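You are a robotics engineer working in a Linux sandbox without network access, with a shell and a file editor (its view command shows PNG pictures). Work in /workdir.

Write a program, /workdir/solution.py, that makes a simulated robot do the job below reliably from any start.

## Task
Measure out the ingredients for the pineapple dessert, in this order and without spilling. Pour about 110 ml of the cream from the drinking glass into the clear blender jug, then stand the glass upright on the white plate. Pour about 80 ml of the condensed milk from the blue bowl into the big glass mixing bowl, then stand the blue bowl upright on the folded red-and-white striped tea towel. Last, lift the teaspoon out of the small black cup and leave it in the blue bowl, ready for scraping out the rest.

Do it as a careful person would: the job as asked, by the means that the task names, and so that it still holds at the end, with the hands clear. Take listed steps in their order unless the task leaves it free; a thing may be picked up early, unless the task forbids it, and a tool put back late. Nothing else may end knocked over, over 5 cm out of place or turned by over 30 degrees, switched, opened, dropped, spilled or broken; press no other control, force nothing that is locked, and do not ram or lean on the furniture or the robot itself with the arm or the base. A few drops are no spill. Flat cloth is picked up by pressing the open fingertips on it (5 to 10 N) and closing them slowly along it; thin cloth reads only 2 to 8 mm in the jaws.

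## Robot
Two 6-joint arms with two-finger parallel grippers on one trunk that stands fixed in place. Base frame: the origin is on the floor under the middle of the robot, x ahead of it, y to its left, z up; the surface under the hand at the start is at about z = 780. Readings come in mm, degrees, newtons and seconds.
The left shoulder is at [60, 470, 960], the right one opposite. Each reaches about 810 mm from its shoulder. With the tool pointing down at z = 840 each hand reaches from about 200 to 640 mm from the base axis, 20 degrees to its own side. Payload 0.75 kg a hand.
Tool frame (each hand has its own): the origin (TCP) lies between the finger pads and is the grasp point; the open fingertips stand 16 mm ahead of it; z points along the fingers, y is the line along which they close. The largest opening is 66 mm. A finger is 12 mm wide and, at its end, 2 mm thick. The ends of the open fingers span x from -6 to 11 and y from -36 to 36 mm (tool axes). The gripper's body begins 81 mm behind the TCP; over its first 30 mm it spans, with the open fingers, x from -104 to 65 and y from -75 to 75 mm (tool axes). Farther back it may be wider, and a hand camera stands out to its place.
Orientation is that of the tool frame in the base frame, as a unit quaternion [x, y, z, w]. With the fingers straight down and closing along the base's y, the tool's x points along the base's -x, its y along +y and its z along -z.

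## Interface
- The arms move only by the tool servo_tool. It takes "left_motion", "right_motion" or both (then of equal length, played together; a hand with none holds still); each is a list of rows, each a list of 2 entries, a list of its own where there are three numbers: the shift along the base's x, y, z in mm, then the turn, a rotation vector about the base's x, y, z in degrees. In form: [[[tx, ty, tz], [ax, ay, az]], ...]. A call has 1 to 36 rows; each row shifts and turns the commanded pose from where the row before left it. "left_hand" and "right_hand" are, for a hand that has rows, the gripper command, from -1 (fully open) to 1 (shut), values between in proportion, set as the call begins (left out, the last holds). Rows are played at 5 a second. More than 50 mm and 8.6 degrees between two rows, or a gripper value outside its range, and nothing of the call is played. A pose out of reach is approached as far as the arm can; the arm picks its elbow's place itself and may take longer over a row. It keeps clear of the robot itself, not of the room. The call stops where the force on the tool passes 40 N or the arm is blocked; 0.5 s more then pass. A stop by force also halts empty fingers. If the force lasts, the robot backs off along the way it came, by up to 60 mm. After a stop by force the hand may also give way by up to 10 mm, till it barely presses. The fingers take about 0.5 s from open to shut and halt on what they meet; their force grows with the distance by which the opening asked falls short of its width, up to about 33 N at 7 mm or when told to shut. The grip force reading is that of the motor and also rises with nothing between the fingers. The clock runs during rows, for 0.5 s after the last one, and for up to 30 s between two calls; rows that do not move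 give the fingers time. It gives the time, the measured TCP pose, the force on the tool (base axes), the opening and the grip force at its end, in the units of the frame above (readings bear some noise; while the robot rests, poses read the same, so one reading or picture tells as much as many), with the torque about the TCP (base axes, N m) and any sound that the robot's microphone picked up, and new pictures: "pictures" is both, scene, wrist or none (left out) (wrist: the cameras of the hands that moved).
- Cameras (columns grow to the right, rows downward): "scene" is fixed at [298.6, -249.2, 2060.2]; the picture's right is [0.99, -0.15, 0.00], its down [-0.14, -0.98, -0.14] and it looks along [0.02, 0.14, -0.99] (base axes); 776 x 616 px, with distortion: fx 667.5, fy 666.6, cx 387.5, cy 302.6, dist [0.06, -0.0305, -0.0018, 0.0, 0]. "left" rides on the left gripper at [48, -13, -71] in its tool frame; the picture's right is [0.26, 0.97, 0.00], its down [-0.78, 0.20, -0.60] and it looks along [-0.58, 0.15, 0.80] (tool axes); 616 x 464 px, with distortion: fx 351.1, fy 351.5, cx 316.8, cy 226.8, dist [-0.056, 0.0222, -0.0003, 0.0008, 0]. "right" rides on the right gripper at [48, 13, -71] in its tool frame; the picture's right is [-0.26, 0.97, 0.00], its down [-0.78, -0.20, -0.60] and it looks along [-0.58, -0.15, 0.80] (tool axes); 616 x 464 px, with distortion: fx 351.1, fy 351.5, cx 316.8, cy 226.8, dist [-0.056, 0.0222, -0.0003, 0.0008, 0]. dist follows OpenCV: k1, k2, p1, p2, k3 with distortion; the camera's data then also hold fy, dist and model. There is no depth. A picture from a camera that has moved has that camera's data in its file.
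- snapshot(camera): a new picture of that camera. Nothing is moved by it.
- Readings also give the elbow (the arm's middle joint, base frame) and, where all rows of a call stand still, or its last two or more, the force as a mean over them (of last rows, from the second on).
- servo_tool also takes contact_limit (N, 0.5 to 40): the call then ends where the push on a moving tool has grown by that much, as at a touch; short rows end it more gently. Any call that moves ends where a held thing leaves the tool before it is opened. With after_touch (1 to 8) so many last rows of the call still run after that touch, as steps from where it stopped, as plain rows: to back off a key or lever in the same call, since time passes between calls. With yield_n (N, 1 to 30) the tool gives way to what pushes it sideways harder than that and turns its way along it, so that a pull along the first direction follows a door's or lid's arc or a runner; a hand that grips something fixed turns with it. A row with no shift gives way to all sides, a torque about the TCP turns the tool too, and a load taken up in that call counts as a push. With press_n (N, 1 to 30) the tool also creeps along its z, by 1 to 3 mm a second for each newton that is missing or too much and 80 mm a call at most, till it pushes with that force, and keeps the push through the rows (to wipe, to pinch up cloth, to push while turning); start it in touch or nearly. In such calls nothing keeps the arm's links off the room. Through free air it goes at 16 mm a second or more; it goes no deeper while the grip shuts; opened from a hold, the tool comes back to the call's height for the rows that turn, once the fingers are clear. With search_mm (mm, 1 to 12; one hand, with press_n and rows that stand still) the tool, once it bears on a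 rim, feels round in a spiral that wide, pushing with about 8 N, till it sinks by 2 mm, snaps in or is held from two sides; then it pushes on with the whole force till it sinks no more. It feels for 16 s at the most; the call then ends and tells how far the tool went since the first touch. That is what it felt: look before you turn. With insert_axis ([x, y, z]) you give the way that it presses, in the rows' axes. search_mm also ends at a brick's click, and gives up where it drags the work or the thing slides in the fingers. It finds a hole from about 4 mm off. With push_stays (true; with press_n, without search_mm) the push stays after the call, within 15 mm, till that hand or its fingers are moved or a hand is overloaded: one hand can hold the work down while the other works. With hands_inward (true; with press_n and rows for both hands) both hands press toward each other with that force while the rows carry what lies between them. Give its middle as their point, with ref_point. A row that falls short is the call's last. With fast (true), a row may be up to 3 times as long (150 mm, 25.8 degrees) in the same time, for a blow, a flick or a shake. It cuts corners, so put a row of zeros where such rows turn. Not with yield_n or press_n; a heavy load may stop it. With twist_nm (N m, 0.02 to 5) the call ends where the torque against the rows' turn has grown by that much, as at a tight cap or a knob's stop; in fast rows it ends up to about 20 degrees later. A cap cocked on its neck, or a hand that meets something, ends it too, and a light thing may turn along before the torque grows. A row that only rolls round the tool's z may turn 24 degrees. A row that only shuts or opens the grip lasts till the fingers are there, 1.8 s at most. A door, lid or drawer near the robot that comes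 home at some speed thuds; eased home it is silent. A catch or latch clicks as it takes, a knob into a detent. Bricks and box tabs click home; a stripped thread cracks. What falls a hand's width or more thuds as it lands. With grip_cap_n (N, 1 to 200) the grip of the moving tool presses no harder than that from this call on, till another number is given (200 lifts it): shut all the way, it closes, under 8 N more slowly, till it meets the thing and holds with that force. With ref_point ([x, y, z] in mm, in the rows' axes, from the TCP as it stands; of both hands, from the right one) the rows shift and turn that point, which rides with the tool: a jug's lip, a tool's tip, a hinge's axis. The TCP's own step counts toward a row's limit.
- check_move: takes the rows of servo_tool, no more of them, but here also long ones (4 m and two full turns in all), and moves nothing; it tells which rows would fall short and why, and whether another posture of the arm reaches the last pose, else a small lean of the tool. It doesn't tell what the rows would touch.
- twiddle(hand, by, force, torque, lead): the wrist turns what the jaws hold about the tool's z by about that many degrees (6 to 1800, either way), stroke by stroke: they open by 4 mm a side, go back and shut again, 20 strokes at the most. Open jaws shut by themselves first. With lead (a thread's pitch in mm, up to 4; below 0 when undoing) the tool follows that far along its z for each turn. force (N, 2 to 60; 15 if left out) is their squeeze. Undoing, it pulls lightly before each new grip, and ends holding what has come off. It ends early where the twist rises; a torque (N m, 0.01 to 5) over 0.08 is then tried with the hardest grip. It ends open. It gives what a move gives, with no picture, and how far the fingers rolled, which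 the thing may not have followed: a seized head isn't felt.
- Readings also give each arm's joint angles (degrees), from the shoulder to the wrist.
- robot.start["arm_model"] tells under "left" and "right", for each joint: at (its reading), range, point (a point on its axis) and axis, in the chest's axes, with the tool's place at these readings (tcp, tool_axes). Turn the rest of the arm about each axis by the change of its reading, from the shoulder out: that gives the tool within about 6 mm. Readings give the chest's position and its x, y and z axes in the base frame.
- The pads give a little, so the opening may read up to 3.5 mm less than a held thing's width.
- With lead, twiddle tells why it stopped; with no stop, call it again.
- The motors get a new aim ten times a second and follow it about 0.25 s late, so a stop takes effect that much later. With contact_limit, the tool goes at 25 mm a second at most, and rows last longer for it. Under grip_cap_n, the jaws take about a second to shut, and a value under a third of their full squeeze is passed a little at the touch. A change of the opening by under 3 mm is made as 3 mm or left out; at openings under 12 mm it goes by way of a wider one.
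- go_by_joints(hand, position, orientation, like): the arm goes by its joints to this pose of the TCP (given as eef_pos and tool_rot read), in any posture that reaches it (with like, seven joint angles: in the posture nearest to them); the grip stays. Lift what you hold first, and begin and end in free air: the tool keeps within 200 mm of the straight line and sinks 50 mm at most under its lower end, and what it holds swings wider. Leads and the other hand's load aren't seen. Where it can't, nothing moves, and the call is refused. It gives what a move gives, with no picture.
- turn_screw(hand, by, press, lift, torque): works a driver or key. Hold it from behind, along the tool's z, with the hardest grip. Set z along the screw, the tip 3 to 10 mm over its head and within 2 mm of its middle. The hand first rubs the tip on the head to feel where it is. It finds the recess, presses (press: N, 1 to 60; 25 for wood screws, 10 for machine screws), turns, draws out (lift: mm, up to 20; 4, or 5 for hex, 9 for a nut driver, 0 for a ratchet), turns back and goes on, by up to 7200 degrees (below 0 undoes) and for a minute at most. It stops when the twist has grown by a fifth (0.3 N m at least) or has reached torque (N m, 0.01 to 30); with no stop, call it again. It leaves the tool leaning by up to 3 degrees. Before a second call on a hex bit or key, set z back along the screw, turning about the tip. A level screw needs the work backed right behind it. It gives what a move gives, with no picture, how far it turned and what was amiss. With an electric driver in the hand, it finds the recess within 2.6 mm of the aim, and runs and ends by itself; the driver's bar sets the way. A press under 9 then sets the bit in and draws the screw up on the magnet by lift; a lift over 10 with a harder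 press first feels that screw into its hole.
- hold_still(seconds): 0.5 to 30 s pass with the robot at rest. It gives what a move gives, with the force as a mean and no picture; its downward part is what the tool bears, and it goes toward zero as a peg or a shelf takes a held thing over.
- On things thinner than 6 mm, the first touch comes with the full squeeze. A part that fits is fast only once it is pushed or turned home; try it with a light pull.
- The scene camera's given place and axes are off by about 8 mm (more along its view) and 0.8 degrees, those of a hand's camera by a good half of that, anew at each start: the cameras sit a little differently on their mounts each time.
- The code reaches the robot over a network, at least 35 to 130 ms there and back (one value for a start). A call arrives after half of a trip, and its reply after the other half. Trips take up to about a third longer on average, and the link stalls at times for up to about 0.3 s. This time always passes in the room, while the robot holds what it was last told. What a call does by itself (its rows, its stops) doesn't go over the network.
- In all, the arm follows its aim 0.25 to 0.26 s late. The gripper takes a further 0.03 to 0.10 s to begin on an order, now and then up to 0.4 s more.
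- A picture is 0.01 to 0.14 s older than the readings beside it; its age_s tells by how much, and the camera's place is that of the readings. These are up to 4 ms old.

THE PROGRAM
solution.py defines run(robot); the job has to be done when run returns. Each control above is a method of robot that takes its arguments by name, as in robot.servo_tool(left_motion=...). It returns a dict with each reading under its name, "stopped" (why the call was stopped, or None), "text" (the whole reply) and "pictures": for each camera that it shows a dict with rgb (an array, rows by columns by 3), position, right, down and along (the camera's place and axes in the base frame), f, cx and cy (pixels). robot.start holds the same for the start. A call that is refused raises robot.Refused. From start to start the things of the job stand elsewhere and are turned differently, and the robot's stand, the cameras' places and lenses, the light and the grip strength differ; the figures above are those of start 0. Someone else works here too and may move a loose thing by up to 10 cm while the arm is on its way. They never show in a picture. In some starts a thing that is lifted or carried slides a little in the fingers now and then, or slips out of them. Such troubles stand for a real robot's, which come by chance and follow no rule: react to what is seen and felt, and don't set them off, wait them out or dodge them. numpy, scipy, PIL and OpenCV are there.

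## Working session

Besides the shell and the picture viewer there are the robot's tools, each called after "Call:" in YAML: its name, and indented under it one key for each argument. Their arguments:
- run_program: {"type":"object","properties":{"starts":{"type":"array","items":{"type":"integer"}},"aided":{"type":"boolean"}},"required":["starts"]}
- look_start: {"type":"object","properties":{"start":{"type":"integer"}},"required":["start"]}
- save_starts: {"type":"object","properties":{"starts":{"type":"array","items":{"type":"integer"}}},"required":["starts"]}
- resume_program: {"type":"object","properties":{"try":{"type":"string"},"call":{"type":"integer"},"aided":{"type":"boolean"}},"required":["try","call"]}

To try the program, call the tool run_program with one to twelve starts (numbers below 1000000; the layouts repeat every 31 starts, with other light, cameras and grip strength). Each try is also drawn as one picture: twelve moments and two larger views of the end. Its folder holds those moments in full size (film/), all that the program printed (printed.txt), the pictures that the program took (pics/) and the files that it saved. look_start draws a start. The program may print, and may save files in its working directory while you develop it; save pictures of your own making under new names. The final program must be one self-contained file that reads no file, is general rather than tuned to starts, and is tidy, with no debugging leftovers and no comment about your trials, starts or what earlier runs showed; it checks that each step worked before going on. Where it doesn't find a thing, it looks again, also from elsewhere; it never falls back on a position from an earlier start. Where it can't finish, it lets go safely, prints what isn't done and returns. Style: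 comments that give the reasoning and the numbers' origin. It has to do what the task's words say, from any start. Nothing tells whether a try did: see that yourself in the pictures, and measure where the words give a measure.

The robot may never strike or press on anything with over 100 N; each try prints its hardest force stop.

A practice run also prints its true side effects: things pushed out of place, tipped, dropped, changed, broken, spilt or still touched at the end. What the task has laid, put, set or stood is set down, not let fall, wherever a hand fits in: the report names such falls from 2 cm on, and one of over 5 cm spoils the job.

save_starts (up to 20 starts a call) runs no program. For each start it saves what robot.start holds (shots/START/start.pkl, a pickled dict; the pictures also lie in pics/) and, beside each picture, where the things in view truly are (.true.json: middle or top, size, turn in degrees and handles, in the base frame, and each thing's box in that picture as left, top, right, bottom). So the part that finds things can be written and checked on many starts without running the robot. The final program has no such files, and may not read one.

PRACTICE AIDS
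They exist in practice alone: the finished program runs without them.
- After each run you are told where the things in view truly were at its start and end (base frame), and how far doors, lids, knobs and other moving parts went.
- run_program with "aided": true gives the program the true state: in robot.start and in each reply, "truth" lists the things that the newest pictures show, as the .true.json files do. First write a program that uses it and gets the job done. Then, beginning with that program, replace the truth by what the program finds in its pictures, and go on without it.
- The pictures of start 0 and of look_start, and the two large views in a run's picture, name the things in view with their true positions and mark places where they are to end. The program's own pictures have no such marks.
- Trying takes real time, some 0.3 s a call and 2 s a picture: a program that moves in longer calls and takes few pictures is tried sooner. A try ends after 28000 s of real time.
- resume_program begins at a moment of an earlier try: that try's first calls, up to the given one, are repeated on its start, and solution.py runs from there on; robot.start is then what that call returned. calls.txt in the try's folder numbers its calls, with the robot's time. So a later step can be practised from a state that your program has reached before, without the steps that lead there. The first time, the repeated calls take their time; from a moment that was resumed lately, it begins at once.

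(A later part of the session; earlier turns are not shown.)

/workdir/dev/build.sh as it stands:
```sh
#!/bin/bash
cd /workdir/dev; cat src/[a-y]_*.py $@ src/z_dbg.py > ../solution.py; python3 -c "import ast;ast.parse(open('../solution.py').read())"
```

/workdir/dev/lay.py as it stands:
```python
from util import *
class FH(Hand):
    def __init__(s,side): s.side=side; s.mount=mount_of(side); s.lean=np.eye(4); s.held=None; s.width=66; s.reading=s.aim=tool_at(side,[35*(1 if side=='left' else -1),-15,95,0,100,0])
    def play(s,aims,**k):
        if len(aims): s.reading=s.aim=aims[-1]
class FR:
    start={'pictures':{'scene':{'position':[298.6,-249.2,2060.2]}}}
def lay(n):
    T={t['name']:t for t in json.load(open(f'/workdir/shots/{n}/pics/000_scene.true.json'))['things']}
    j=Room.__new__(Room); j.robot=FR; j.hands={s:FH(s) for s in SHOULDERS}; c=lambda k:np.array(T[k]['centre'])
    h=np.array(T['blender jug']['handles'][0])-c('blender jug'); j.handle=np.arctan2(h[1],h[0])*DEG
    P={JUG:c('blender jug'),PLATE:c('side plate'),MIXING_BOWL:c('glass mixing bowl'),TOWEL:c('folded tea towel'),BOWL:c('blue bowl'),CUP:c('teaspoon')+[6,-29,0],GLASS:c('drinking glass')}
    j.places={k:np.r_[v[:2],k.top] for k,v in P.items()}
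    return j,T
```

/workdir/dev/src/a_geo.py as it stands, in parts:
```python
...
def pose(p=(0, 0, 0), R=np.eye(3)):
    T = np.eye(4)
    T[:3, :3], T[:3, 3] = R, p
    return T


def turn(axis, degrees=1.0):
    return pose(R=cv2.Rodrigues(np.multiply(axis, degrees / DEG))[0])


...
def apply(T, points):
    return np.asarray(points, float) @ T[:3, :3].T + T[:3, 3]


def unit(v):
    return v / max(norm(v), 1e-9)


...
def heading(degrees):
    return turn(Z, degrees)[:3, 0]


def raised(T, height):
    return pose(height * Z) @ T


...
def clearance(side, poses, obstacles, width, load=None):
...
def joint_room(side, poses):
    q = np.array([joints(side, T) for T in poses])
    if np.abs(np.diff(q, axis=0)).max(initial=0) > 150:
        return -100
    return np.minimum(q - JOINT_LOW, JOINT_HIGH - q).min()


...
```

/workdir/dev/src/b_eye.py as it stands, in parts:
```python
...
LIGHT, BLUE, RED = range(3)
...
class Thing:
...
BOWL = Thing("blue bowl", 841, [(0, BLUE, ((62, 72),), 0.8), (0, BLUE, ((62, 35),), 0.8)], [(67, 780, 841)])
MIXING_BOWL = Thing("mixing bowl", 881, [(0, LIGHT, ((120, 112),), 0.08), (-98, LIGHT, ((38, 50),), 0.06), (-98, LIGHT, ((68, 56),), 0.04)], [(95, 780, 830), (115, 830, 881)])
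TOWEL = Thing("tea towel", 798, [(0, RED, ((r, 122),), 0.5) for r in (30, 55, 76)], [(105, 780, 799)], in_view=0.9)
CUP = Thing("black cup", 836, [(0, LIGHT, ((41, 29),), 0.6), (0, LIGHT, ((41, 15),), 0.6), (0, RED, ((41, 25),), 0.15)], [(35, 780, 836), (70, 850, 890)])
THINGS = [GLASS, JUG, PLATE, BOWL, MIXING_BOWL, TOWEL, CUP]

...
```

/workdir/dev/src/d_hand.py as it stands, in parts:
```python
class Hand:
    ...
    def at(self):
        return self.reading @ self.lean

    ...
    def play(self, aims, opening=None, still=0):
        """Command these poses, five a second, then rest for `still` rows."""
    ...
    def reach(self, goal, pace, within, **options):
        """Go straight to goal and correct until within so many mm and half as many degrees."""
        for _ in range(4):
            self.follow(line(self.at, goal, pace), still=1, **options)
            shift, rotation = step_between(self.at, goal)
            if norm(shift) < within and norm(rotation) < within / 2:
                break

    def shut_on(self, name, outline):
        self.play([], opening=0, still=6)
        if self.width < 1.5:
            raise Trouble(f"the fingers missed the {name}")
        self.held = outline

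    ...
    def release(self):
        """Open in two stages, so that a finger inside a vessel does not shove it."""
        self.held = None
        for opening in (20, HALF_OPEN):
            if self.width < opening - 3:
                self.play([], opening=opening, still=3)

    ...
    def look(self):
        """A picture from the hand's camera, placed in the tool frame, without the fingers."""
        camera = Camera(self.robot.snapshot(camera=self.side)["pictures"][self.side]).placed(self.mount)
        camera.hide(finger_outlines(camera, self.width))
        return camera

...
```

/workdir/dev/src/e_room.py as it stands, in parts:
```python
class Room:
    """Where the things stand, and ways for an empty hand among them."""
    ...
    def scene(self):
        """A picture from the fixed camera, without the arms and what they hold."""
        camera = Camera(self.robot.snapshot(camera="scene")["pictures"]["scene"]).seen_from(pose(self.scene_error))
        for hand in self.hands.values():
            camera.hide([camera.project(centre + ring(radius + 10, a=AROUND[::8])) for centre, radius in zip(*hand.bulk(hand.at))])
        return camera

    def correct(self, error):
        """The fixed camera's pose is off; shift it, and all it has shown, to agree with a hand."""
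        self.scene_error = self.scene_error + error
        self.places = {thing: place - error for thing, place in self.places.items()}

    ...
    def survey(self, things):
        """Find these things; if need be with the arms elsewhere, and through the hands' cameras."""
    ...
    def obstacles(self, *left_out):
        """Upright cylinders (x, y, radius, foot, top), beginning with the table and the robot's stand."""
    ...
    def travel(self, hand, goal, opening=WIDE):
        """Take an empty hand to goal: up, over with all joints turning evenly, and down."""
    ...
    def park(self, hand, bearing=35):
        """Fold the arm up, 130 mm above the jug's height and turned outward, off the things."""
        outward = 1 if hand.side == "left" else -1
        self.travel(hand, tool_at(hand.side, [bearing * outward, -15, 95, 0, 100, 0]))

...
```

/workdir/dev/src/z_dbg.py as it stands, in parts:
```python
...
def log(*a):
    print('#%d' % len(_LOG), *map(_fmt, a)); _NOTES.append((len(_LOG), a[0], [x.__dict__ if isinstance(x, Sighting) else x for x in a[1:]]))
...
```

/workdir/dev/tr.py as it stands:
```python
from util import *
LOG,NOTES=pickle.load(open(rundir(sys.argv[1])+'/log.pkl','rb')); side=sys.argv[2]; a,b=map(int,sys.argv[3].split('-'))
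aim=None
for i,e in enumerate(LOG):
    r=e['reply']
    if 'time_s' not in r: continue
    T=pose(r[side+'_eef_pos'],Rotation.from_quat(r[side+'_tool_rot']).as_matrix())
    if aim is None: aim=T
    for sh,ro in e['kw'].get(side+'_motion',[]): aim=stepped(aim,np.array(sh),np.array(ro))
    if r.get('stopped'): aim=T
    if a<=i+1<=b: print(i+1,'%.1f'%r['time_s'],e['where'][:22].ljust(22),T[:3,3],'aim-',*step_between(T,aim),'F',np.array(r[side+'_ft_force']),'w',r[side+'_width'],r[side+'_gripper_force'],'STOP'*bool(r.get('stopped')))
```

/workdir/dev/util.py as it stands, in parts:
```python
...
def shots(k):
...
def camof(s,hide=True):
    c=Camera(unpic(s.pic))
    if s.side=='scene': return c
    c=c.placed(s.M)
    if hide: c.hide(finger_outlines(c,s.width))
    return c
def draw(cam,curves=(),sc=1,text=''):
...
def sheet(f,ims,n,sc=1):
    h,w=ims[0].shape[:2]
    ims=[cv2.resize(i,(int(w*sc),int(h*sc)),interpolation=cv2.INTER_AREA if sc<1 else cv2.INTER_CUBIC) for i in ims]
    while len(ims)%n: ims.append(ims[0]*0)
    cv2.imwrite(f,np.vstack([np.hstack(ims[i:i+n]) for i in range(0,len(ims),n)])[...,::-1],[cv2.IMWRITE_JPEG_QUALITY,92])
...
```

```bash
cd /workdir/dev; python3 - <<'EOF'
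p='/workdir/dev/src/b_eye.py'; s=open(p).read()
s=s.replace("THINGS = [","PAN = Thing(\"saucepan\", 878, [(0, BLUE, ((93, 102),), 0.25), (0, LIGHT, ((93, 86),), 0.2)], [(98, 780, 882)])\nTHINGS = [")
open(p,'w').write(s)
EOF
cat > t19.py <<'EOF'
from lay import *
def spoon_frame(p,yaw,slope): return pose(p)@turn(Z,yaw)@turn(Y,-slope)@pose(R=np.column_stack([Z,Y,-X]))
seen=set()
for n in range(31):
    room,T=lay(n); cup=room.places[CUP]; key=tuple(np.r_[cup,room.places[MIXING_BOWL],room.places[TOWEL]].round())
    if key in seen: continue
    seen.add(key); room.places[PAN]=np.r_[cup[:2]+[158,29],878]; room.places[BOWL]=room.places[TOWEL]*[1,1,0]+857*Z
    E=np.array(T['teaspoon']['centre'])+70*(heading(105)+Z)/2**.5
    ob=room.obstacles(CUP)+[(*cup[:2],35,780,836)]
    print(n,cup,room.places[MIXING_BOWL],room.places[TOWEL],E)
    for pitch in (5,10,15,20,25,30,35):
        row=[]
        for roll in (0,10,20,30):
            P=spoon_frame(E,105,45)@pose(15*Z)@turn(Z,roll)@turn(Y,-pitch); Ps=[P,P@pose(-80*Z),pose(30*heading(105)+80*Z)@P]
            row.append('%3.0f/%3.0f'%(clearance('left',Ps,ob,26),joint_room('left',Ps)))
        print('  ',pitch,row)
EOF
python3 t19.py
```

```text
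0 [598.  45. 836.] [460. 260. 881.] [290.  50. 798.] [579.2 121.8 883.5]
   5 [' -8/ 24', ' -7/ 24', ' -5/ 25', '  1/ 25']
   10 ['  3/ 22', '  4/ 23', '  6/ 25', ' 10/ 26']
   15 [' 14/ 20', ' 15/ 22', ' 17/ 24', ' 13/ 26']
   20 [' 25/ 18', ' 26/ 20', ' 22/ 23', ' 16/ 25']
   25 [' 35/ 14', ' 31/ 18', ' 25/ 21', ' 19/ 24']
   30 [' 35/ -8', ' 34/ 14', ' 28/ 19', ' 22/ 23']
   35 [' 36/ -8', ' 36/ -8', ' 31/ 16', ' 25/ 21']
1 [598.  95. 836.] [460. 310. 881.] [290. 100. 798.] [579.2 171.8 883.5]
   5 [' -8/ 28', ' -7/ 28', ' -5/ 29', '  1/ 29']
   10 ['  3/ 27', '  4/ 28', '  6/ 29', ' 10/ 30']
   15 [' 14/ 26', ' 15/ 27', ' 17/ 29', ' 13/ 29']
   20 [' 25/ 24', ' 26/ 26', ' 22/ 28', ' 16/ 30']
   25 [' 35/ 22', ' 31/ 25', ' 25/ 27', ' 19/ 30']
   30 [' 35/ 18', ' 34/ 22', ' 28/ 26', ' 22/ 29']
   35 [' 36/  3', ' 36/ 20', ' 31/ 24', ' 25/ 28']
3 [598.  45. 836.] [470. 289. 881.] [290.  50. 798.] [579.2 121.8 883.5]
   5 [' -8/ 24', ' -7/ 24', ' -5/ 25', '  0/ 25']
   10 ['  3/ 22', '  4/ 23', '  6/ 25', ' 10/ 26']
   15 [' 14/ 20', ' 15/ 22', ' 17/ 24', ' 19/ 26']
   20 [' 25/ 18', ' 26/ 20', ' 27/ 23', ' 29/ 25']
   25 [' 35/ 14', ' 35/ 18', ' 35/ 21', ' 35/ 24']
   30 [' 35/ -8', ' 35/ 14', ' 35/ 19', ' 36/ 23']
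   35 [' 36/ -8', ' 36/ -8', ' 36/ 16', ' 36/ 21']
7 [598.  95. 836.] [524. 308. 881.] [290. 100. 798.] [579.2 171.8 883.5]
   5 [' -8/ 28', ' -7/ 28', ' -6/ 29', '-10/ 29']
   10 ['  3/ 27', '  2/ 28', ' -3/ 29', ' -8/ 30']
   15 [' 10/ 26', '  5/ 27', '  0/ 29', ' -5/ 29']
   20 [' 14/ 24', '  9/ 26', '  3/ 28', ' -2/ 30']
   25 [' 17/ 22', ' 12/ 25', '  7/ 27', '  1/ 30']
   30 [' 21/ 18', ' 15/ 22', ' 10/ 26', '  4/ 29']
   35 [' 24/  3', ' 19/ 20', ' 13/ 24', '  6/ 28']
9 [598.  45. 836.] [490. 277. 881.] [290.  50. 798.] [579.2 121.8 883.5]
   5 [' -8/ 24', ' -7/ 24', ' -5/ 25', ' -1/ 25']
   10 ['  3/ 22', '  4/ 23', '  6/ 25', '  9/ 26']
   15 [' 14/ 20', ' 15/ 22', ' 17/ 24', ' 14/ 26']
   20 [' 25/ 18', ' 26/ 20', ' 23/ 23', ' 18/ 25']
   25 [' 35/ 14', ' 33/ 18', ' 27/ 21', ' 21/ 24']
   30 [' 35/ -8', ' 35/ 14', ' 30/ 19', ' 24/ 23']
   35 [' 36/ -8', ' 36/ -8', ' 34/ 16', ' 28/ 21']
11 [598.  95. 836.] [424. 342. 881.] [290. 100. 798.] [579.2 171.8 883.5]
   5 [' -1/ 28', '  8/ 28', ' 18/ 29', ' 28/ 29']
   10 [' 10/ 27', ' 16/ 28', ' 24/ 29', ' 33/ 30']
   15 [' 21/ 26', ' 25/ 27', ' 31/ 29', ' 34/ 29']
   20 [' 32/ 24', ' 34/ 26', ' 35/ 28', ' 35/ 30']
   25 [' 35/ 22', ' 35/ 25', ' 35/ 27', ' 35/ 30']
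   30 [' 35/ 18', ' 35/ 22', ' 35/ 26', ' 36/ 29']
   35 [' 36/  3', ' 36/ 20', ' 36/ 24', ' 36/ 28']
12 [598.  95. 836.] [345. 349. 881.] [290. 100. 798.] [579.2 171.8 883.5]
   5 [' 34/ 28', ' 34/ 28', ' 34/ 29', ' 34/ 29']
   10 [' 34/ 27', ' 34/ 28', ' 34/ 29', ' 34/ 30']
   15 [' 34/ 26', ' 34/ 27', ' 34/ 29', ' 34/ 29']
   20 [' 34/ 24', ' 34/ 26', ' 35/ 28', ' 35/ 30']
   25 [' 35/ 22', ' 35/ 25', ' 35/ 27', ' 35/ 30']
   30 [' 35/ 18', ' 35/ 22', ' 35/ 26', ' 36/ 29']
   35 [' 36/  3', ' 36/ 20', ' 36/ 24', ' 36/ 28']
14 [598.  45. 836.] [322. 315. 881.] [290.  50. 798.] [579.2 121.8 883.5]
   5 [' 34/ 24', ' 34/ 24', ' 34/ 25', ' 34/ 25']
   10 [' 34/ 22', ' 34/ 23', ' 34/ 25', ' 34/ 26']
   15 [' 34/ 20', ' 34/ 22', ' 34/ 24', ' 34/ 26']
   20 [' 34/ 18', ' 34/ 20', ' 35/ 23', ' 35/ 25']
   25 [' 35/ 14', ' 35/ 18', ' 35/ 21', ' 35/ 24']
   30 [' 35/ -8', ' 35/ 14', ' 35/ 19', ' 36/ 23']
   35 [' 36/ -8', ' 36/ -8', ' 36/ 16', ' 36/ 21']
15 [598.  95. 836.] [415. 332. 881.] [290. 100. 798.] [579.2 171.8 883.5]
   5 ['  3/ 28', ' 12/ 28', ' 23/ 29', ' 27/ 29']
   10 [' 12/ 27', ' 19/ 28', ' 28/ 29', ' 33/ 30']
   15 [' 23/ 26', ' 28/ 27', ' 34/ 29', ' 34/ 29']
   20 [' 33/ 24', ' 34/ 26', ' 35/ 28', ' 35/ 30']
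   25 [' 35/ 22', ' 35/ 25', ' 35/ 27', ' 35/ 30']
   30 [' 35/ 18', ' 35/ 22', ' 35/ 26', ' 36/ 29']
   35 [' 36/  3', ' 36/ 20', ' 36/ 24', ' 36/ 28']
16 [648.  95. 836.] [510. 310. 881.] [340. 100. 798.] [629.2 171.8 883.5]
   5 [' -8/ 17', ' -7/ 17', ' -5/ 18', '  1/ 19']
   10 ['  3/ 15', '  4/ 16', '  6/ 18', ' 10/ 20']
   15 [' 14/ 12', ' 15/ 15', ' 17/ 17', ' 13/ 20']
   20 [' 25/  3', ' 26/ 12', ' 22/ 16', ' 16/ 20']
   25 [' 35/ -8', ' 31/  5', ' 25/ 15', ' 19/ 19']
   30 [' 35/ -8', ' 34/ -8', ' 28/ 12', ' 22/ 18']
   35 [' 36/ -8', ' 36/ -8', ' 31/  2', ' 25/ 16']
17 [598.  95. 836.] [493. 341. 881.] [290. 100. 798.] [579.2 171.8 883.5]
   5 [' -8/ 28', ' -7/ 28', ' -5/ 29', ' -1/ 29']
   10 ['  3/ 27', '  4/ 28', '  6/ 29', '  9/ 30']
   15 [' 14/ 26', ' 15/ 27', ' 17/ 29', ' 19/ 29']
   20 [' 25/ 24', ' 26/ 26', ' 27/ 28', ' 29/ 30']
   25 [' 35/ 22', ' 35/ 25', ' 35/ 27', ' 32/ 30']
   30 [' 35/ 18', ' 35/ 22', ' 35/ 26', ' 36/ 29']
   35 [' 36/  3', ' 36/ 20', ' 36/ 24', ' 36/ 28']
18 [598.  95. 836.] [522. 336. 881.] [290. 100. 798.] [579.2 171.8 883.5]
   5 [' -8/ 28', ' -7/ 28', ' -5/ 29', ' -1/ 29']
   10 ['  3/ 27', '  4/ 28', '  6/ 29', '  9/ 30']
   15 [' 14/ 26', ' 15/ 27', ' 17/ 29', ' 15/ 29']
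   20 [' 25/ 24', ' 26/ 26', ' 24/ 28', ' 19/ 30']
   25 [' 35/ 22', ' 33/ 25', ' 28/ 27', ' 22/ 30']
   30 [' 35/ 18', ' 35/ 22', ' 32/ 26', ' 26/ 29']
   35 [' 36/  3', ' 36/ 20', ' 35/ 24', ' 30/ 28']
20 [598.  95. 836.] [449. 336. 881.] [290. 100. 798.] [579.2 171.8 883.5]
   5 [' -8/ 28', ' -7/ 28', ' -0/ 29', ' 10/ 29']
   10 ['  3/ 27', '  4/ 28', '  9/ 29', ' 16/ 30']
   15 [' 14/ 26', ' 15/ 27', ' 19/ 29', ' 24/ 29']
   20 [' 25/ 24', ' 26/ 26', ' 28/ 28', ' 32/ 30']
   25 [' 35/ 22', ' 35/ 25', ' 35/ 27', ' 35/ 30']
   30 [' 35/ 18', ' 35/ 22', ' 35/ 26', ' 36/ 29']
   35 [' 36/  3', ' 36/ 20', ' 36/ 24', ' 36/ 28']
22 [598.  95. 836.] [459. 334. 881.] [290. 100. 798.] [579.2 171.8 883.5]
   5 [' -8/ 28', ' -7/ 28', ' -4/ 29', '  4/ 29']
   10 ['  3/ 27', '  4/ 28', '  6/ 29', ' 12/ 30']
   15 [' 14/ 26', ' 15/ 27', ' 17/ 29', ' 21/ 29']
   20 [' 25/ 24', ' 26/ 26', ' 27/ 28', ' 30/ 30']
   25 [' 35/ 22', ' 35/ 25', ' 35/ 27', ' 35/ 30']
   30 [' 35/ 18', ' 35/ 22', ' 35/ 26', ' 36/ 29']
   35 [' 36/  3', ' 36/ 20', ' 36/ 24', ' 36/ 28']
25 [598.  95. 836.] [471. 325. 881.] [290. 100. 798.] [579.2 171.8 883.5]
   5 [' -8/ 28', ' -7/ 28', ' -5/ 29', ' -1/ 29']
   10 ['  3/ 27', '  4/ 28', '  6/ 29', '  9/ 30']
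   15 [' 14/ 26', ' 15/ 27', ' 17/ 29', ' 19/ 29']
   20 [' 25/ 24', ' 26/ 26', ' 27/ 28', ' 23/ 30']
   25 [' 35/ 22', ' 35/ 25', ' 32/ 27', ' 26/ 30']
   30 [' 35/ 18', ' 35/ 22', ' 35/ 26', ' 29/ 29']
   35 [' 36/  3', ' 36/ 20', ' 36/ 24', ' 32/ 28']
26 [598.  95. 836.] [499. 341. 881.] [290. 100. 798.] [579.2 171.8 883.5]
   5 [' -8/ 28', ' -7/ 28', ' -5/ 29', ' -1/ 29']
   10 ['  3/ 27', '  4/ 28', '  6/ 29', '  9/ 30']
   15 [' 14/ 26', ' 15/ 27', ' 17/ 29', ' 19/ 29']
   20 [' 25/ 24', ' 26/ 26', ' 27/ 28', ' 27/ 30']
   25 [' 35/ 22', ' 35/ 25', ' 35/ 27', ' 31/ 30']
   30 [' 35/ 18', ' 35/ 22', ' 35/ 26', ' 34/ 29']
   35 [' 36/  3', ' 36/ 20', ' 36/ 24', ' 36/ 28']
27 [598.  95. 836.] [472. 337. 881.] [290. 100. 798.] [579.2 171.8 883.5]
   5 [' -8/ 28', ' -7/ 28', ' -5/ 29', ' -1/ 29']
   10 ['  3/ 27', '  4/ 28', '  6/ 29', '  9/ 30']
   15 [' 14/ 26', ' 15/ 27', ' 17/ 29', ' 19/ 29']
   20 [' 25/ 24', ' 26/ 26', ' 27/ 28', ' 29/ 30']
   25 [' 35/ 22', ' 35/ 25', ' 35/ 27', ' 35/ 30']
   30 [' 35/ 18', ' 35/ 22', ' 35/ 26', ' 36/ 29']
   35 [' 36/  3', ' 36/ 20', ' 36/ 24', ' 36/ 28']
29 [598.  95. 836.] [501. 340. 881.] [290. 100. 798.] [579.2 171.8 883.5]
   5 [' -8/ 28', ' -7/ 28', ' -5/ 29', ' -1/ 29']
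   10 ['  3/ 27', '  4/ 28', '  6/ 29', '  9/ 30']
   15 [' 14/ 26', ' 15/ 27', ' 17/ 29', ' 19/ 29']
   20 [' 25/ 24', ' 26/ 26', ' 27/ 28', ' 26/ 30']
   25 [' 35/ 22', ' 35/ 25', ' 35/ 27', ' 29/ 30']
   30 [' 35/ 18', ' 35/ 22', ' 35/ 26', ' 33/ 29']
   35 [' 36/  3', ' 36/ 20', ' 36/ 24', ' 36/ 28']
30 [598.  95. 836.] [489. 344. 881.] [290. 100. 798.] [579.2 171.8 883.5]
   5 [' -8/ 28', ' -7/ 28', ' -5/ 29', ' -1/ 29']
   10 ['  3/ 27', '  4/ 28', '  6/ 29', '  9/ 30']
   15 [' 14/ 26', ' 15/ 27', ' 17/ 29', ' 19/ 29']
   20 [' 25/ 24', ' 26/ 26', ' 27/ 28', ' 29/ 30']
   25 [' 35/ 22', ' 35/ 25', ' 35/ 27', ' 35/ 30']
   30 [' 35/ 18', ' 35/ 22', ' 35/ 26', ' 36/ 29']
   35 [' 36/  3', ' 36/ 20', ' 36/ 24', ' 36/ 28']
```

```bash
cd /workdir/dev; cat > x_spoon1.py <<'EOF'

def spoon_frame(p,yaw,slope): return pose(p)@turn(Z,yaw)@turn(Y,-slope)@pose(R=np.column_stack([Z,Y,-X]))
def run(robot):
    room = Room(robot)
    for hand in room.hands.values():
        room.park(hand)
    room.survey(THINGS)
    truth={t['name']:t for t in robot.snapshot(camera='scene')['truth']}
    room.correct((room.places[BOWL]-truth['blue bowl']['centre'])*[1,1,0])
    hand=room.hands['left']
    E=np.array(truth['teaspoon']['centre'])+70*(heading(105)+Z)/2**.5
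    S=spoon_frame(E,105,45); P=S@pose(15*Z)@turn(Y,-22)
    cup=room.places[CUP]; log('cup',cup,E)
    def view(R,target,d):
        return pose(target-R@apply(hand.mount,d*unit(np.array([0,-.3,1]))),R)
    mid=(cup+E)/2
    room.travel(hand,view((S@turn(Y,-5))[:3,:3],mid,260)); hand.look()
    hand.reach(view((S@turn(Y,-5))[:3,:3],mid,190),30,5); hand.look()
    hand.reach(view((turn(Z,35)@S@turn(Y,-5))[:3,:3],mid,200),30,5); hand.look()
    hand.reach(view((S@turn(Z,30)@turn(Y,-15))[:3,:3],mid,200),30,5); hand.look()
    hand.reach(view(P[:3,:3],mid,190),30,5); hand.look()
    for back in (80,50,25,0):
        hand.reach(P@pose(-back*Z),20,2,opening=33); hand.look()
    hand.shut_on('spoon',np.zeros((1,3))); hand.look()
    out=unit(.4*heading(105)+Z)
    for h in (30,60,110):
        hand.reach(pose(h*out)@P,10,4); hand.look()
    room.scene()
    bowl=room.places[BOWL]
    Q=spoon_frame(bowl*[1,1,0]+100*heading(140)+(786+80)*Z,140,35)@pose(15*Z)@turn(Y,-22)
    hand.reach(raised(Q,140),30,6); hand.look()
    hand.reach(raised(Q,60),20,4); hand.look()
    hand.reach(raised(Q,20),10,3); hand.look()
    for k in range(10):
        hand.play([raised(hand.aim,-3)],still=1); log('down',hand.at[2,3]-Q[2,3],hand.push)
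        if k%3==0: hand.look()
    hand.release(); hand.look()
    hand.reach(hand.at@pose(-50*Z),10,8); hand.look()
    hand.reach(view(Q[:3,:3],bowl,260),30,8); hand.look()
    room.park(hand); room.scene()
EOF
./build.sh x_spoon1.py
```

```text
(no output)
```

Call:
run_program:
  starts: [1,3,8]
  aided: true

```text
start 1: the program ran to its end; ended at 48 s after 30 calls; force stops 0; side effects: none; picture: runs/016_start1/film.png
truly, at the start (base frame, mm): drinking glass middle [527.0, -309.0, 826.0], turned 6.0 degrees; blender jug middle [430.0, -60.0, 891.0], turned -90.0 degrees; side plate middle [304.0, -320.0, 790.0], turned -179.0 degrees; blue bowl middle [460.0, 110.0, 811.0], turned -90.0 degrees; glass mixing bowl middle [460.0, 310.0, 830.0], turned -90.0 degrees; folded tea towel middle [290.0, 100.0, 788.0], turned -90.0 degrees; teaspoon middle [592.0, 124.0, 834.0], turned -75.0 degrees; filler cap middle [320.0, 700.0, 801.0], turned -90.0 degrees; blender lid middle [320.0, 700.0, 792.0], turned -90.0 degrees
truly, at the end (base frame, mm): drinking glass middle [527.0, -309.0, 826.0], turned 6.0 degrees; blender jug middle [430.0, -60.0, 891.0], turned -90.0 degrees; side plate middle [304.0, -320.0, 790.0], turned -179.0 degrees; blue bowl middle [460.0, 110.0, 811.0], turned -90.0 degrees; glass mixing bowl middle [460.0, 310.0, 830.0], turned -90.0 degrees; folded tea towel middle [290.0, 100.0, 788.0], turned -90.0 degrees; teaspoon middle [592.0, 124.0, 834.0], turned -75.0 degrees; small black cup middle [598.0, 95.0, 808.0], turned -90.0 degrees; pineapple piece middle [699.0, 163.0, 814.0], turned 79.0 degrees; pineapple piece middle [710.0, 143.0, 815.0], turned 48.0 degrees; pineapple piece middle [708.0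, 151.0, 806.0], turned 66.0 degrees; pineapple piece middle [717.0, 168.0, 814.0], turned 66.0 degrees; pineapple piece middle [727.0, 187.0, 821.0], turned -87.0 degrees; pineapple piece middle [724.0, 167.0, 805.0], turned 92.0 degrees; pineapple piece middle [730.0, 149.0, 814.0], turned -24.0 degrees; pineapple piece middle [726.0, 142.0, 806.0], turned -31.0 degrees
#1 travel 320.36
#2 travel 320.36
#4 spot drinking glass [ 529.3 -302.7  872. ] 0.85
#4 spot blender jug [ 431.  -77. 1001.] 0.72
#4 spot white plate [ 308.  -316.7  800. ] 0.88
#4 spot blue bowl [456.9 112.7 841. ] 1.00
#4 spot mixing bowl [454.7 310.7 881. ] 0.99
#4 spot tea towel [285.1 100.7 798. ] 0.71
#4 spot black cup [594.8  98.2 836. ] 0.92
#5 cup [597.9  95.5 836. ] [579.2 171.8 883.5]
#5 travel 117.66
Traceback (most recent call last):
  File "solution.py", line 1153, in run
    try: _run(_Proxy(robot))
         ~~~~^^^^^^^^^^^^^^^
  File "solution.py", line 1106, in run
    hand.shut_on('spoon',np.zeros((1,3))); hand.look()
    ~~~~~~~~~~~~^^^^^^^^^^^^^^^^^^^^^^^^^
  File "solution.py", line 603, in shut_on
    raise Trouble(f"the fingers missed the {name}")
<run_path>.Trouble: the fingers missed the spoon

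start 3: the program ran to its end; ended at 111 s after 89 calls; force stops 0; side effects: none; picture: runs/016_start3/film.png
truly, at the start (base frame, mm): drinking glass middle [484.0, -286.0, 826.0], turned 7.0 degrees; blender jug middle [430.0, -110.0, 891.0], turned -90.0 degrees; side plate middle [287.0, -421.0, 790.0], turned -5.0 degrees; blue bowl middle [460.0, 60.0, 811.0], turned -90.0 degrees; glass mixing bowl middle [470.0, 289.0, 830.0], turned 87.0 degrees; folded tea towel middle [290.0, 50.0, 788.0], turned -90.0 degrees; teaspoon middle [592.0, 74.0, 834.0], turned -75.0 degrees; filler cap middle [320.0, 650.0, 801.0], turned -90.0 degrees; blender lid middle [320.0, 650.0, 792.0], turned -90.0 degrees
truly, at the end (base frame, mm): drinking glass middle [484.0, -286.0, 826.0], turned 7.0 degrees; blender jug middle [430.0, -110.0, 891.0], turned -90.0 degrees; side plate middle [287.0, -421.0, 790.0], turned -5.0 degrees; blue bowl middle [461.0, 60.0, 811.0], turned -90.0 degrees; glass mixing bowl middle [472.0, 298.0, 830.0], turned 89.0 degrees; folded tea towel middle [290.0, 50.0, 788.0], turned -90.0 degrees; teaspoon middle [447.0, 102.0, 828.0], turned -44.0 degrees; small black cup middle [598.0, 45.0, 808.0], turned -90.0 degrees; pineapple piece middle [699.0, 113.0, 814.0], turned 79.0 degrees; pineapple piece middle [702.0, 123.0, 806.0], turned 51.0 degrees; pineapple piece middle [709.0, 138.0, 814.0], turned 32.0 degrees; pineapple piece middle [710.0, 93.0, 815.0], turned 48.0 degrees; pineapple piece middle [708.0, 101.0, 806.0], turned 66.0 degrees; pineapple piece middle [717.0, 118.0, 814.0], turned 66.0 degrees; pineapple piece middle [705.0, 101.0, 797.0], turned 75.0 degrees; pineapple piece middle [727.0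, 137.0, 821.0], turned -87.0 degrees
truly, parts that move: kitchen scale tare button slides from 0 (shut) to 2 (open) mm: -0 at the start, -0 to -0 on the way, -0 at the end
#1 travel 320.36
#2 travel 320.36
#4 spot drinking glass [ 476.7 -282.7  872. ] 0.88
#4 spot blender jug [ 422.5 -128.  1001. ] 0.77
#4 spot white plate [ 280.9 -419.3  800. ] 0.95
#4 spot blue bowl [453.5  57.9 841. ] 1.00
#4 spot mixing bowl [462.4 286.9 881. ] 0.84
#4 spot tea towel [279.3  48.2 798. ] 0.67
#4 spot black cup [589.  46. 836.] 0.82
#5 cup [595.5  48.1 836. ] [579.2 121.8 883.5]
#5 travel 125.14
#46 left hand out of reach, approached as far as the arm can: row 8 (row 8: joint 6 at its end (1 is at the shoulder); short by 18.0 mm and 4.0 degrees)
#47 left hand out of reach, approached as far as the arm can: row 1 (row 1: joint 6 at its end (1 is at the shoulder); short by 8.0 mm and 2.0 degrees)
#49 left hand out of reach, approached as far as the arm can: row 2 (row 2: joint 6 at its end (1 is at the shoulder); short by 5.0 mm and 1.0 degrees)
#61 down 15.00 -2.70
#63 down 15.40 0.30
#64 down 15.10 1.70
#65 down 14.30 1.50
#67 down 14.10 4.20
#68 down 14.50 5.80
#69 down 10.90 5.60
#71 down 9.30 5.50
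#72 down 6.00 6.00
#73 down 3.70 5.80
#87 travel 100.30
#88 left hand out of reach, approached as far as the arm can: row 3 (row 3: joint 6 at its end (1 is at the shoulder); short by 12.0 mm and 5.0 degrees)
#89 left hand out of reach, approached as far as the arm can: row 1 (row 1: joint 6 at its end (1 is at the shoulder); short by 8.0 mm and 4.0 degrees)

start 8: the program ran to its end; ended at 144 s after 98 calls; force stops 0; side effects: none; picture: runs/016_start8/film.png
truly, at the start (base frame, mm): drinking glass middle [512.0, -357.0, 826.0], turned 7.0 degrees; blender jug middle [430.0, -110.0, 891.0], turned -90.0 degrees; side plate middle [297.0, -461.0, 790.0], turned 4.0 degrees; blue bowl middle [460.0, 60.0, 811.0], turned -90.0 degrees; glass mixing bowl middle [460.0, 260.0, 830.0], turned -90.0 degrees; folded tea towel middle [290.0, 50.0, 788.0], turned -90.0 degrees; teaspoon middle [592.0, 74.0, 834.0], turned -75.0 degrees; filler cap middle [320.0, 650.0, 801.0], turned -90.0 degrees; blender lid middle [320.0, 650.0, 792.0], turned -90.0 degrees
truly, at the end (base frame, mm): drinking glass middle [512.0, -357.0, 826.0], turned 7.0 degrees; blender jug middle [430.0, -110.0, 891.0], turned -90.0 degrees; side plate middle [297.0, -461.0, 790.0], turned 4.0 degrees; blue bowl middle [460.0, 60.0, 811.0], turned -90.0 degrees; glass mixing bowl middle [461.0, 284.0, 830.0], turned -81.0 degrees; folded tea towel middle [290.0, 50.0, 788.0], turned -90.0 degrees; teaspoon middle [446.0, 90.0, 824.0], turned -48.0 degrees; small black cup middle [597.0, 45.0, 808.0], turned -91.0 degrees; pineapple piece middle [699.0, 113.0, 814.0], turned 79.0 degrees; pineapple piece middle [702.0, 123.0, 806.0], turned 51.0 degrees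; pineapple piece middle [709.0, 138.0, 814.0], turned 32.0 degrees; pineapple piece middle [710.0, 93.0, 815.0], turned 48.0 degrees; pineapple piece middle [717.0, 118.0, 814.0], turned 66.0 degrees; pineapple piece middle [708.0, 101.0, 806.0], turned 66.0 degrees; pineapple piece middle [727.0, 137.0, 821.0], turned -87.0 degrees; pineapple piece middle [705.0, 101.0, 797.0], turned 75.0 degrees
truly, parts that move: kitchen scale tare button slides from 0 (shut) to 2 (open) mm: -0 at the start, -0 to -0 on the way, -0 at the end; blender speed dial turns from 0 (shut) to 135 (open) degrees: 0 at the start, 0 to 0 on the way, 0 at the end
#1 travel 320.36
#2 travel 320.36
#4 spot drinking glass [ 513. -357.  872.] 0.89
#4 spot blender jug [ 432. -128. 1001.] 0.74
#4 spot white plate [ 296.6 -461.8  800. ] 0.90
#4 spot blue bowl [462.6  63.8 841. ] 1.00
#4 spot mixing bowl [462.7 264.2 881. ] 0.99
#4 spot tea towel [288.   54.8 798. ] 0.70
#4 spot black cup [601.6  44.2 836. ] 0.83
#5 cup [599.   40.4 836. ] [579.2 121.8 883.5]
#5 travel 129.85
#20 left hand out of reach, approached as far as the arm can: row 8 (row 8: the arm is stretched; short by 4.0 mm and 3.0 degrees)
#21 left hand out of reach, approached as far as the arm can: row 1 (row 1: the arm is stretched; short by 5.0 mm and 3.0 degrees)
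#22 left hand out of reach, approached as far as the arm can: row 1 (row 1: the arm is stretched; short by 4.0 mm and 3.0 degrees)
#23 left hand out of reach, approached as far as the arm can: row 1 (row 1: the arm is stretched; short by 5.0 mm and 2.0 degrees)
#55 left hand out of reach, approached as far as the arm can: row 8 (row 8: joint 6 at its end (1 is at the shoulder); short by 21.0 mm and 5.0 degrees)
#56 left hand out of reach, approached as far as the arm can: row 3 (row 3: joint 6 at its end (1 is at the shoulder); short by 8.0 mm and 2.0 degrees)
#61 left hand out of reach, approached as far as the arm can: row 8 (row 8: joint 6 at its end (1 is at the shoulder); short by 4.0 mm and 1.0 degrees)
#70 down 16.50 4.10
#72 down 16.50 7.30
#73 down 16.40 9.70
#74 down 16.00 12.50
#76 down 15.40 13.80
#77 down 14.60 14.60
#78 down 14.20 15.40
#80 down 13.60 17.60
#81 down 13.40 18.80
#82 down 12.70 20.90
#96 travel 96.22
#97 left hand out of reach, approached as far as the arm can: row 4 (row 4: joint 6 at its end (1 is at the shoulder); short by 12.0 mm and 5.0 degrees)
#98 left hand out of reach, approached as far as the arm can: row 1 (row 1: joint 6 at its end (1 is at the shoulder); short by 8.0 mm and 4.0 degrees)
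```

```bash
cd /workdir/dev; python3 - <<'EOF'
from util import *
for k in ('016_start3',):
    ims=[draw(camof(s,False),text='#%d'%s.i) for s in shots(k) if s.side=='left' and s.i>1]
    print(len(ims)); sheet('s.jpg',ims[:12],3,.9); sheet('s2.jpg',ims[12:],4,.7)
EOF
```

```text
23
```

View /workdir/dev/s.jpg

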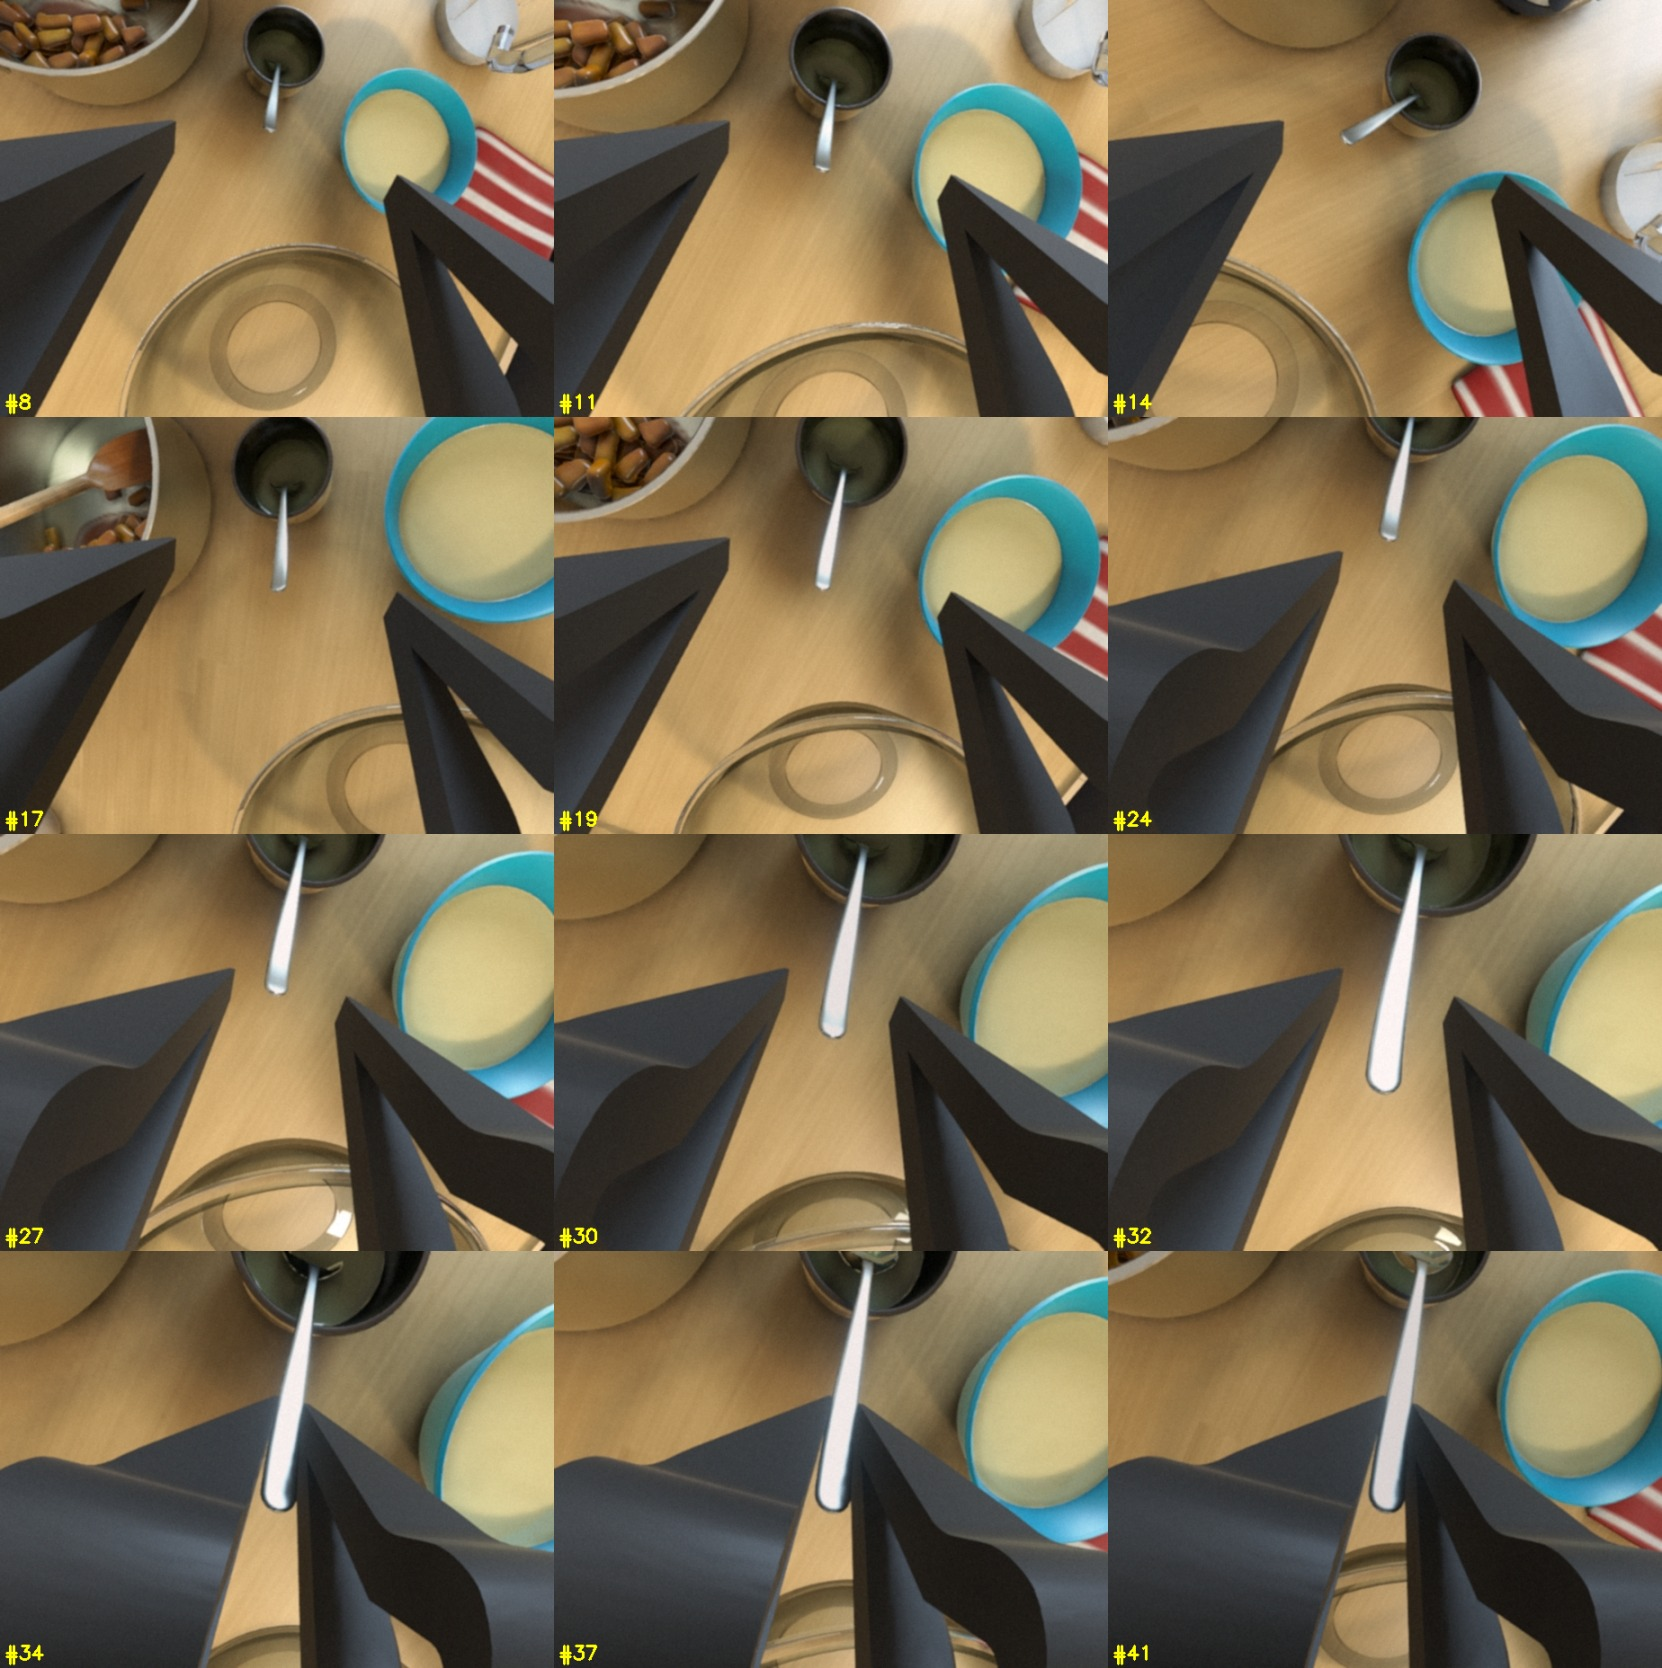

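View /workdir/dev/s2.jpg

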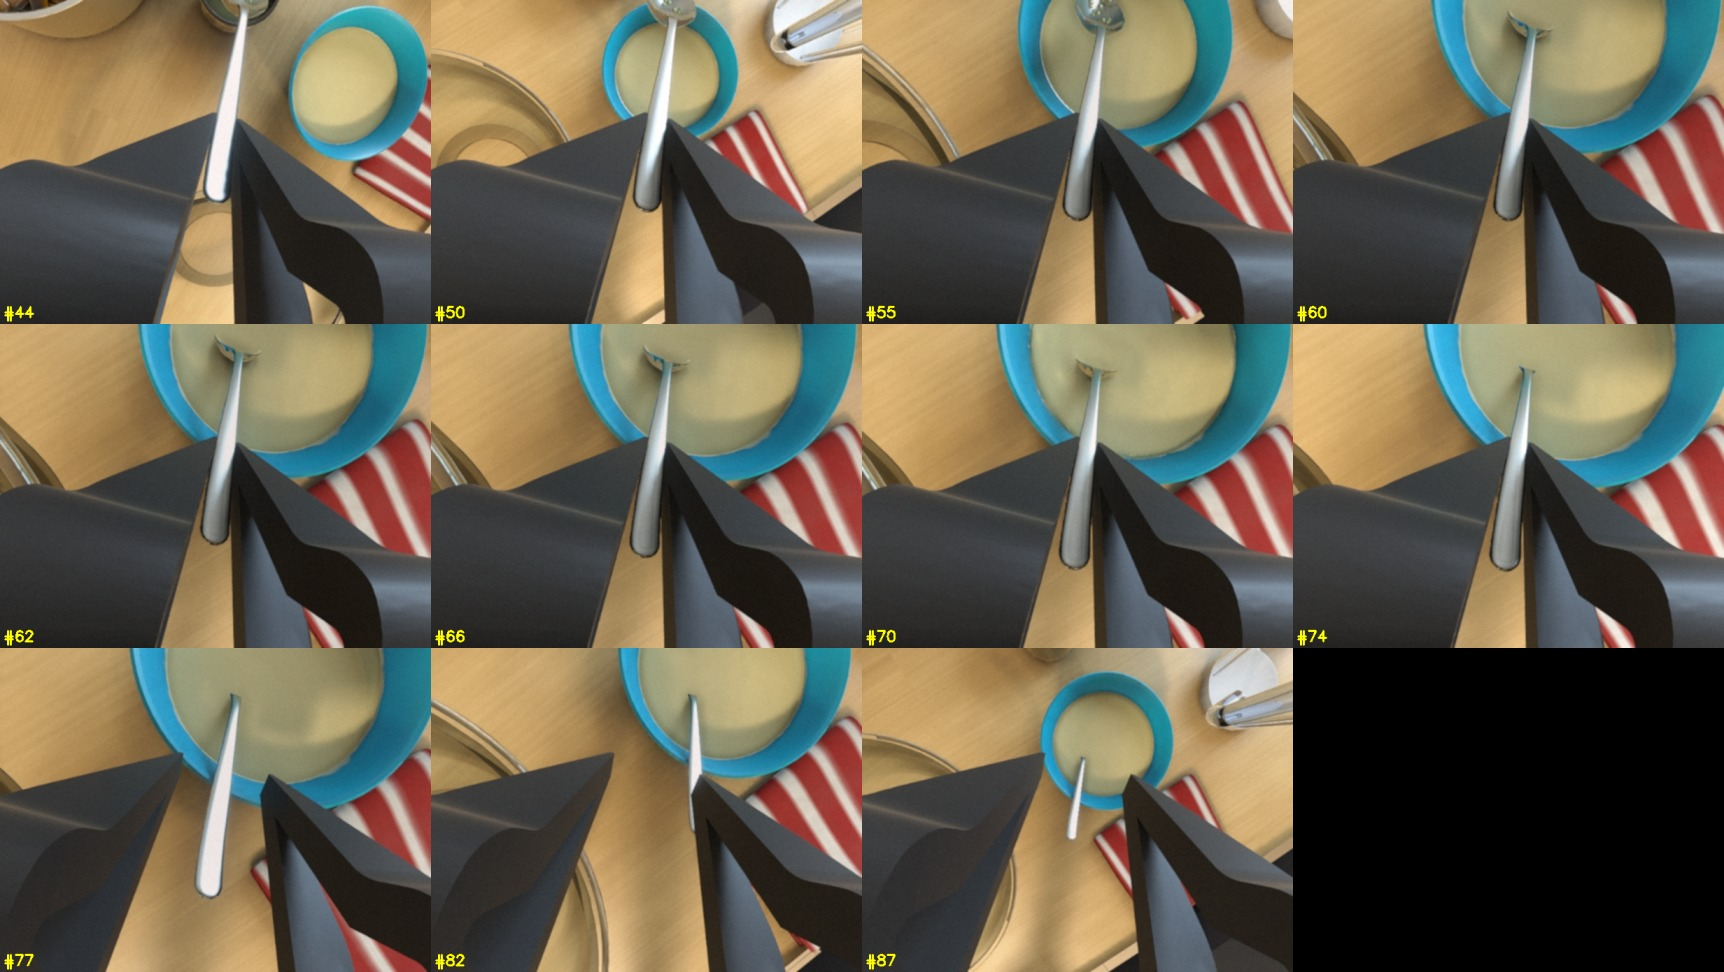

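```bash
cd /workdir/dev; python3 tr.py 016_start3 left 31-45 | cut -c1-200; python3 - <<'EOF'
from util import *
ims=[]
for k,ids in (('016_start1',None),('016_start8',None)):
    S=[s for s in shots(k) if s.side=='left' and s.i>1]
    for s in [S[i] for i in (1,2,6,8)]:
        im=draw(camof(s,False),text='')[0:330,180:440]; ims.append(cv2.resize(im,None,fx=1.7,fy=1.7,interpolation=cv2.INTER_CUBIC))
sheet('s.jpg',ims,4,1)
EOF
```

```text
31 46.1 play<follow<reach      [580.9 112.4 872.3] aim- [ 5.8 -4.2  8.4] [-1.3 -0.7  0.7] F [-23.1  14.5  -0.8] w 33.0 0.0 
33 48.1 play<shut_on           [581.5 112.  872.4] aim- [ 5.2 -3.8  8.3] [-1.3 -0.5  0.7] F [-6.2  4.2  2.7] w 7.3 33.0 
35 49.9 play<follow<reach      [577.9 119.6 877.9] aim- [ 6.4 -1.1 31.1] [-1.9 -2.   0.7] F [ 18.3 -11.   -4.7] w 7.5 32.9 
36 51.5 play<follow<reach      [579.9 123.1 901.5] aim- [ 5.5 -1.8 30.4] [-1.9 -2.1  0.7] F [ 31.9 -17.3   1.1] w 7.5 33.0 
38 53.3 play<follow<reach      [576.1 132.2 924.2] aim- [ 5.6 -0.9 34.8] [-2.4 -2.7  0.7] F [-2.9  0.2 -9.2] w 7.5 32.4 
39 54.3 play<follow<reach      [578.  133.4 933.6] aim- [ 3.8 -1.3 29.8] [-2.2 -2.2  0.6] F [ 31.8 -17.    2.8] w 7.5 33.1 
40 55.2 play<follow<reach      [576.3 133.5 929.4] aim- [ 3.6 -1.7 29. ] [-1.9 -2.1  0.6] F [ 31.2 -17.4   2. ] w 7.5 32.8 
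42 57.7 play<follow<reach      [571.8 149.9 971.1] aim- [ 3.2 -0.5 32.9] [-2.  -2.3  0.7] F [ 5.7 -2.6 -6.9] w 7.5 33.4 
43 58.6 play<follow<reach      [571.3 150.4 974.1] aim- [ 3.3  0.1 33.8] [-2.2 -2.6  0.9] F [-3.4  1.6 -9.2] w 7.5 33.0 
```

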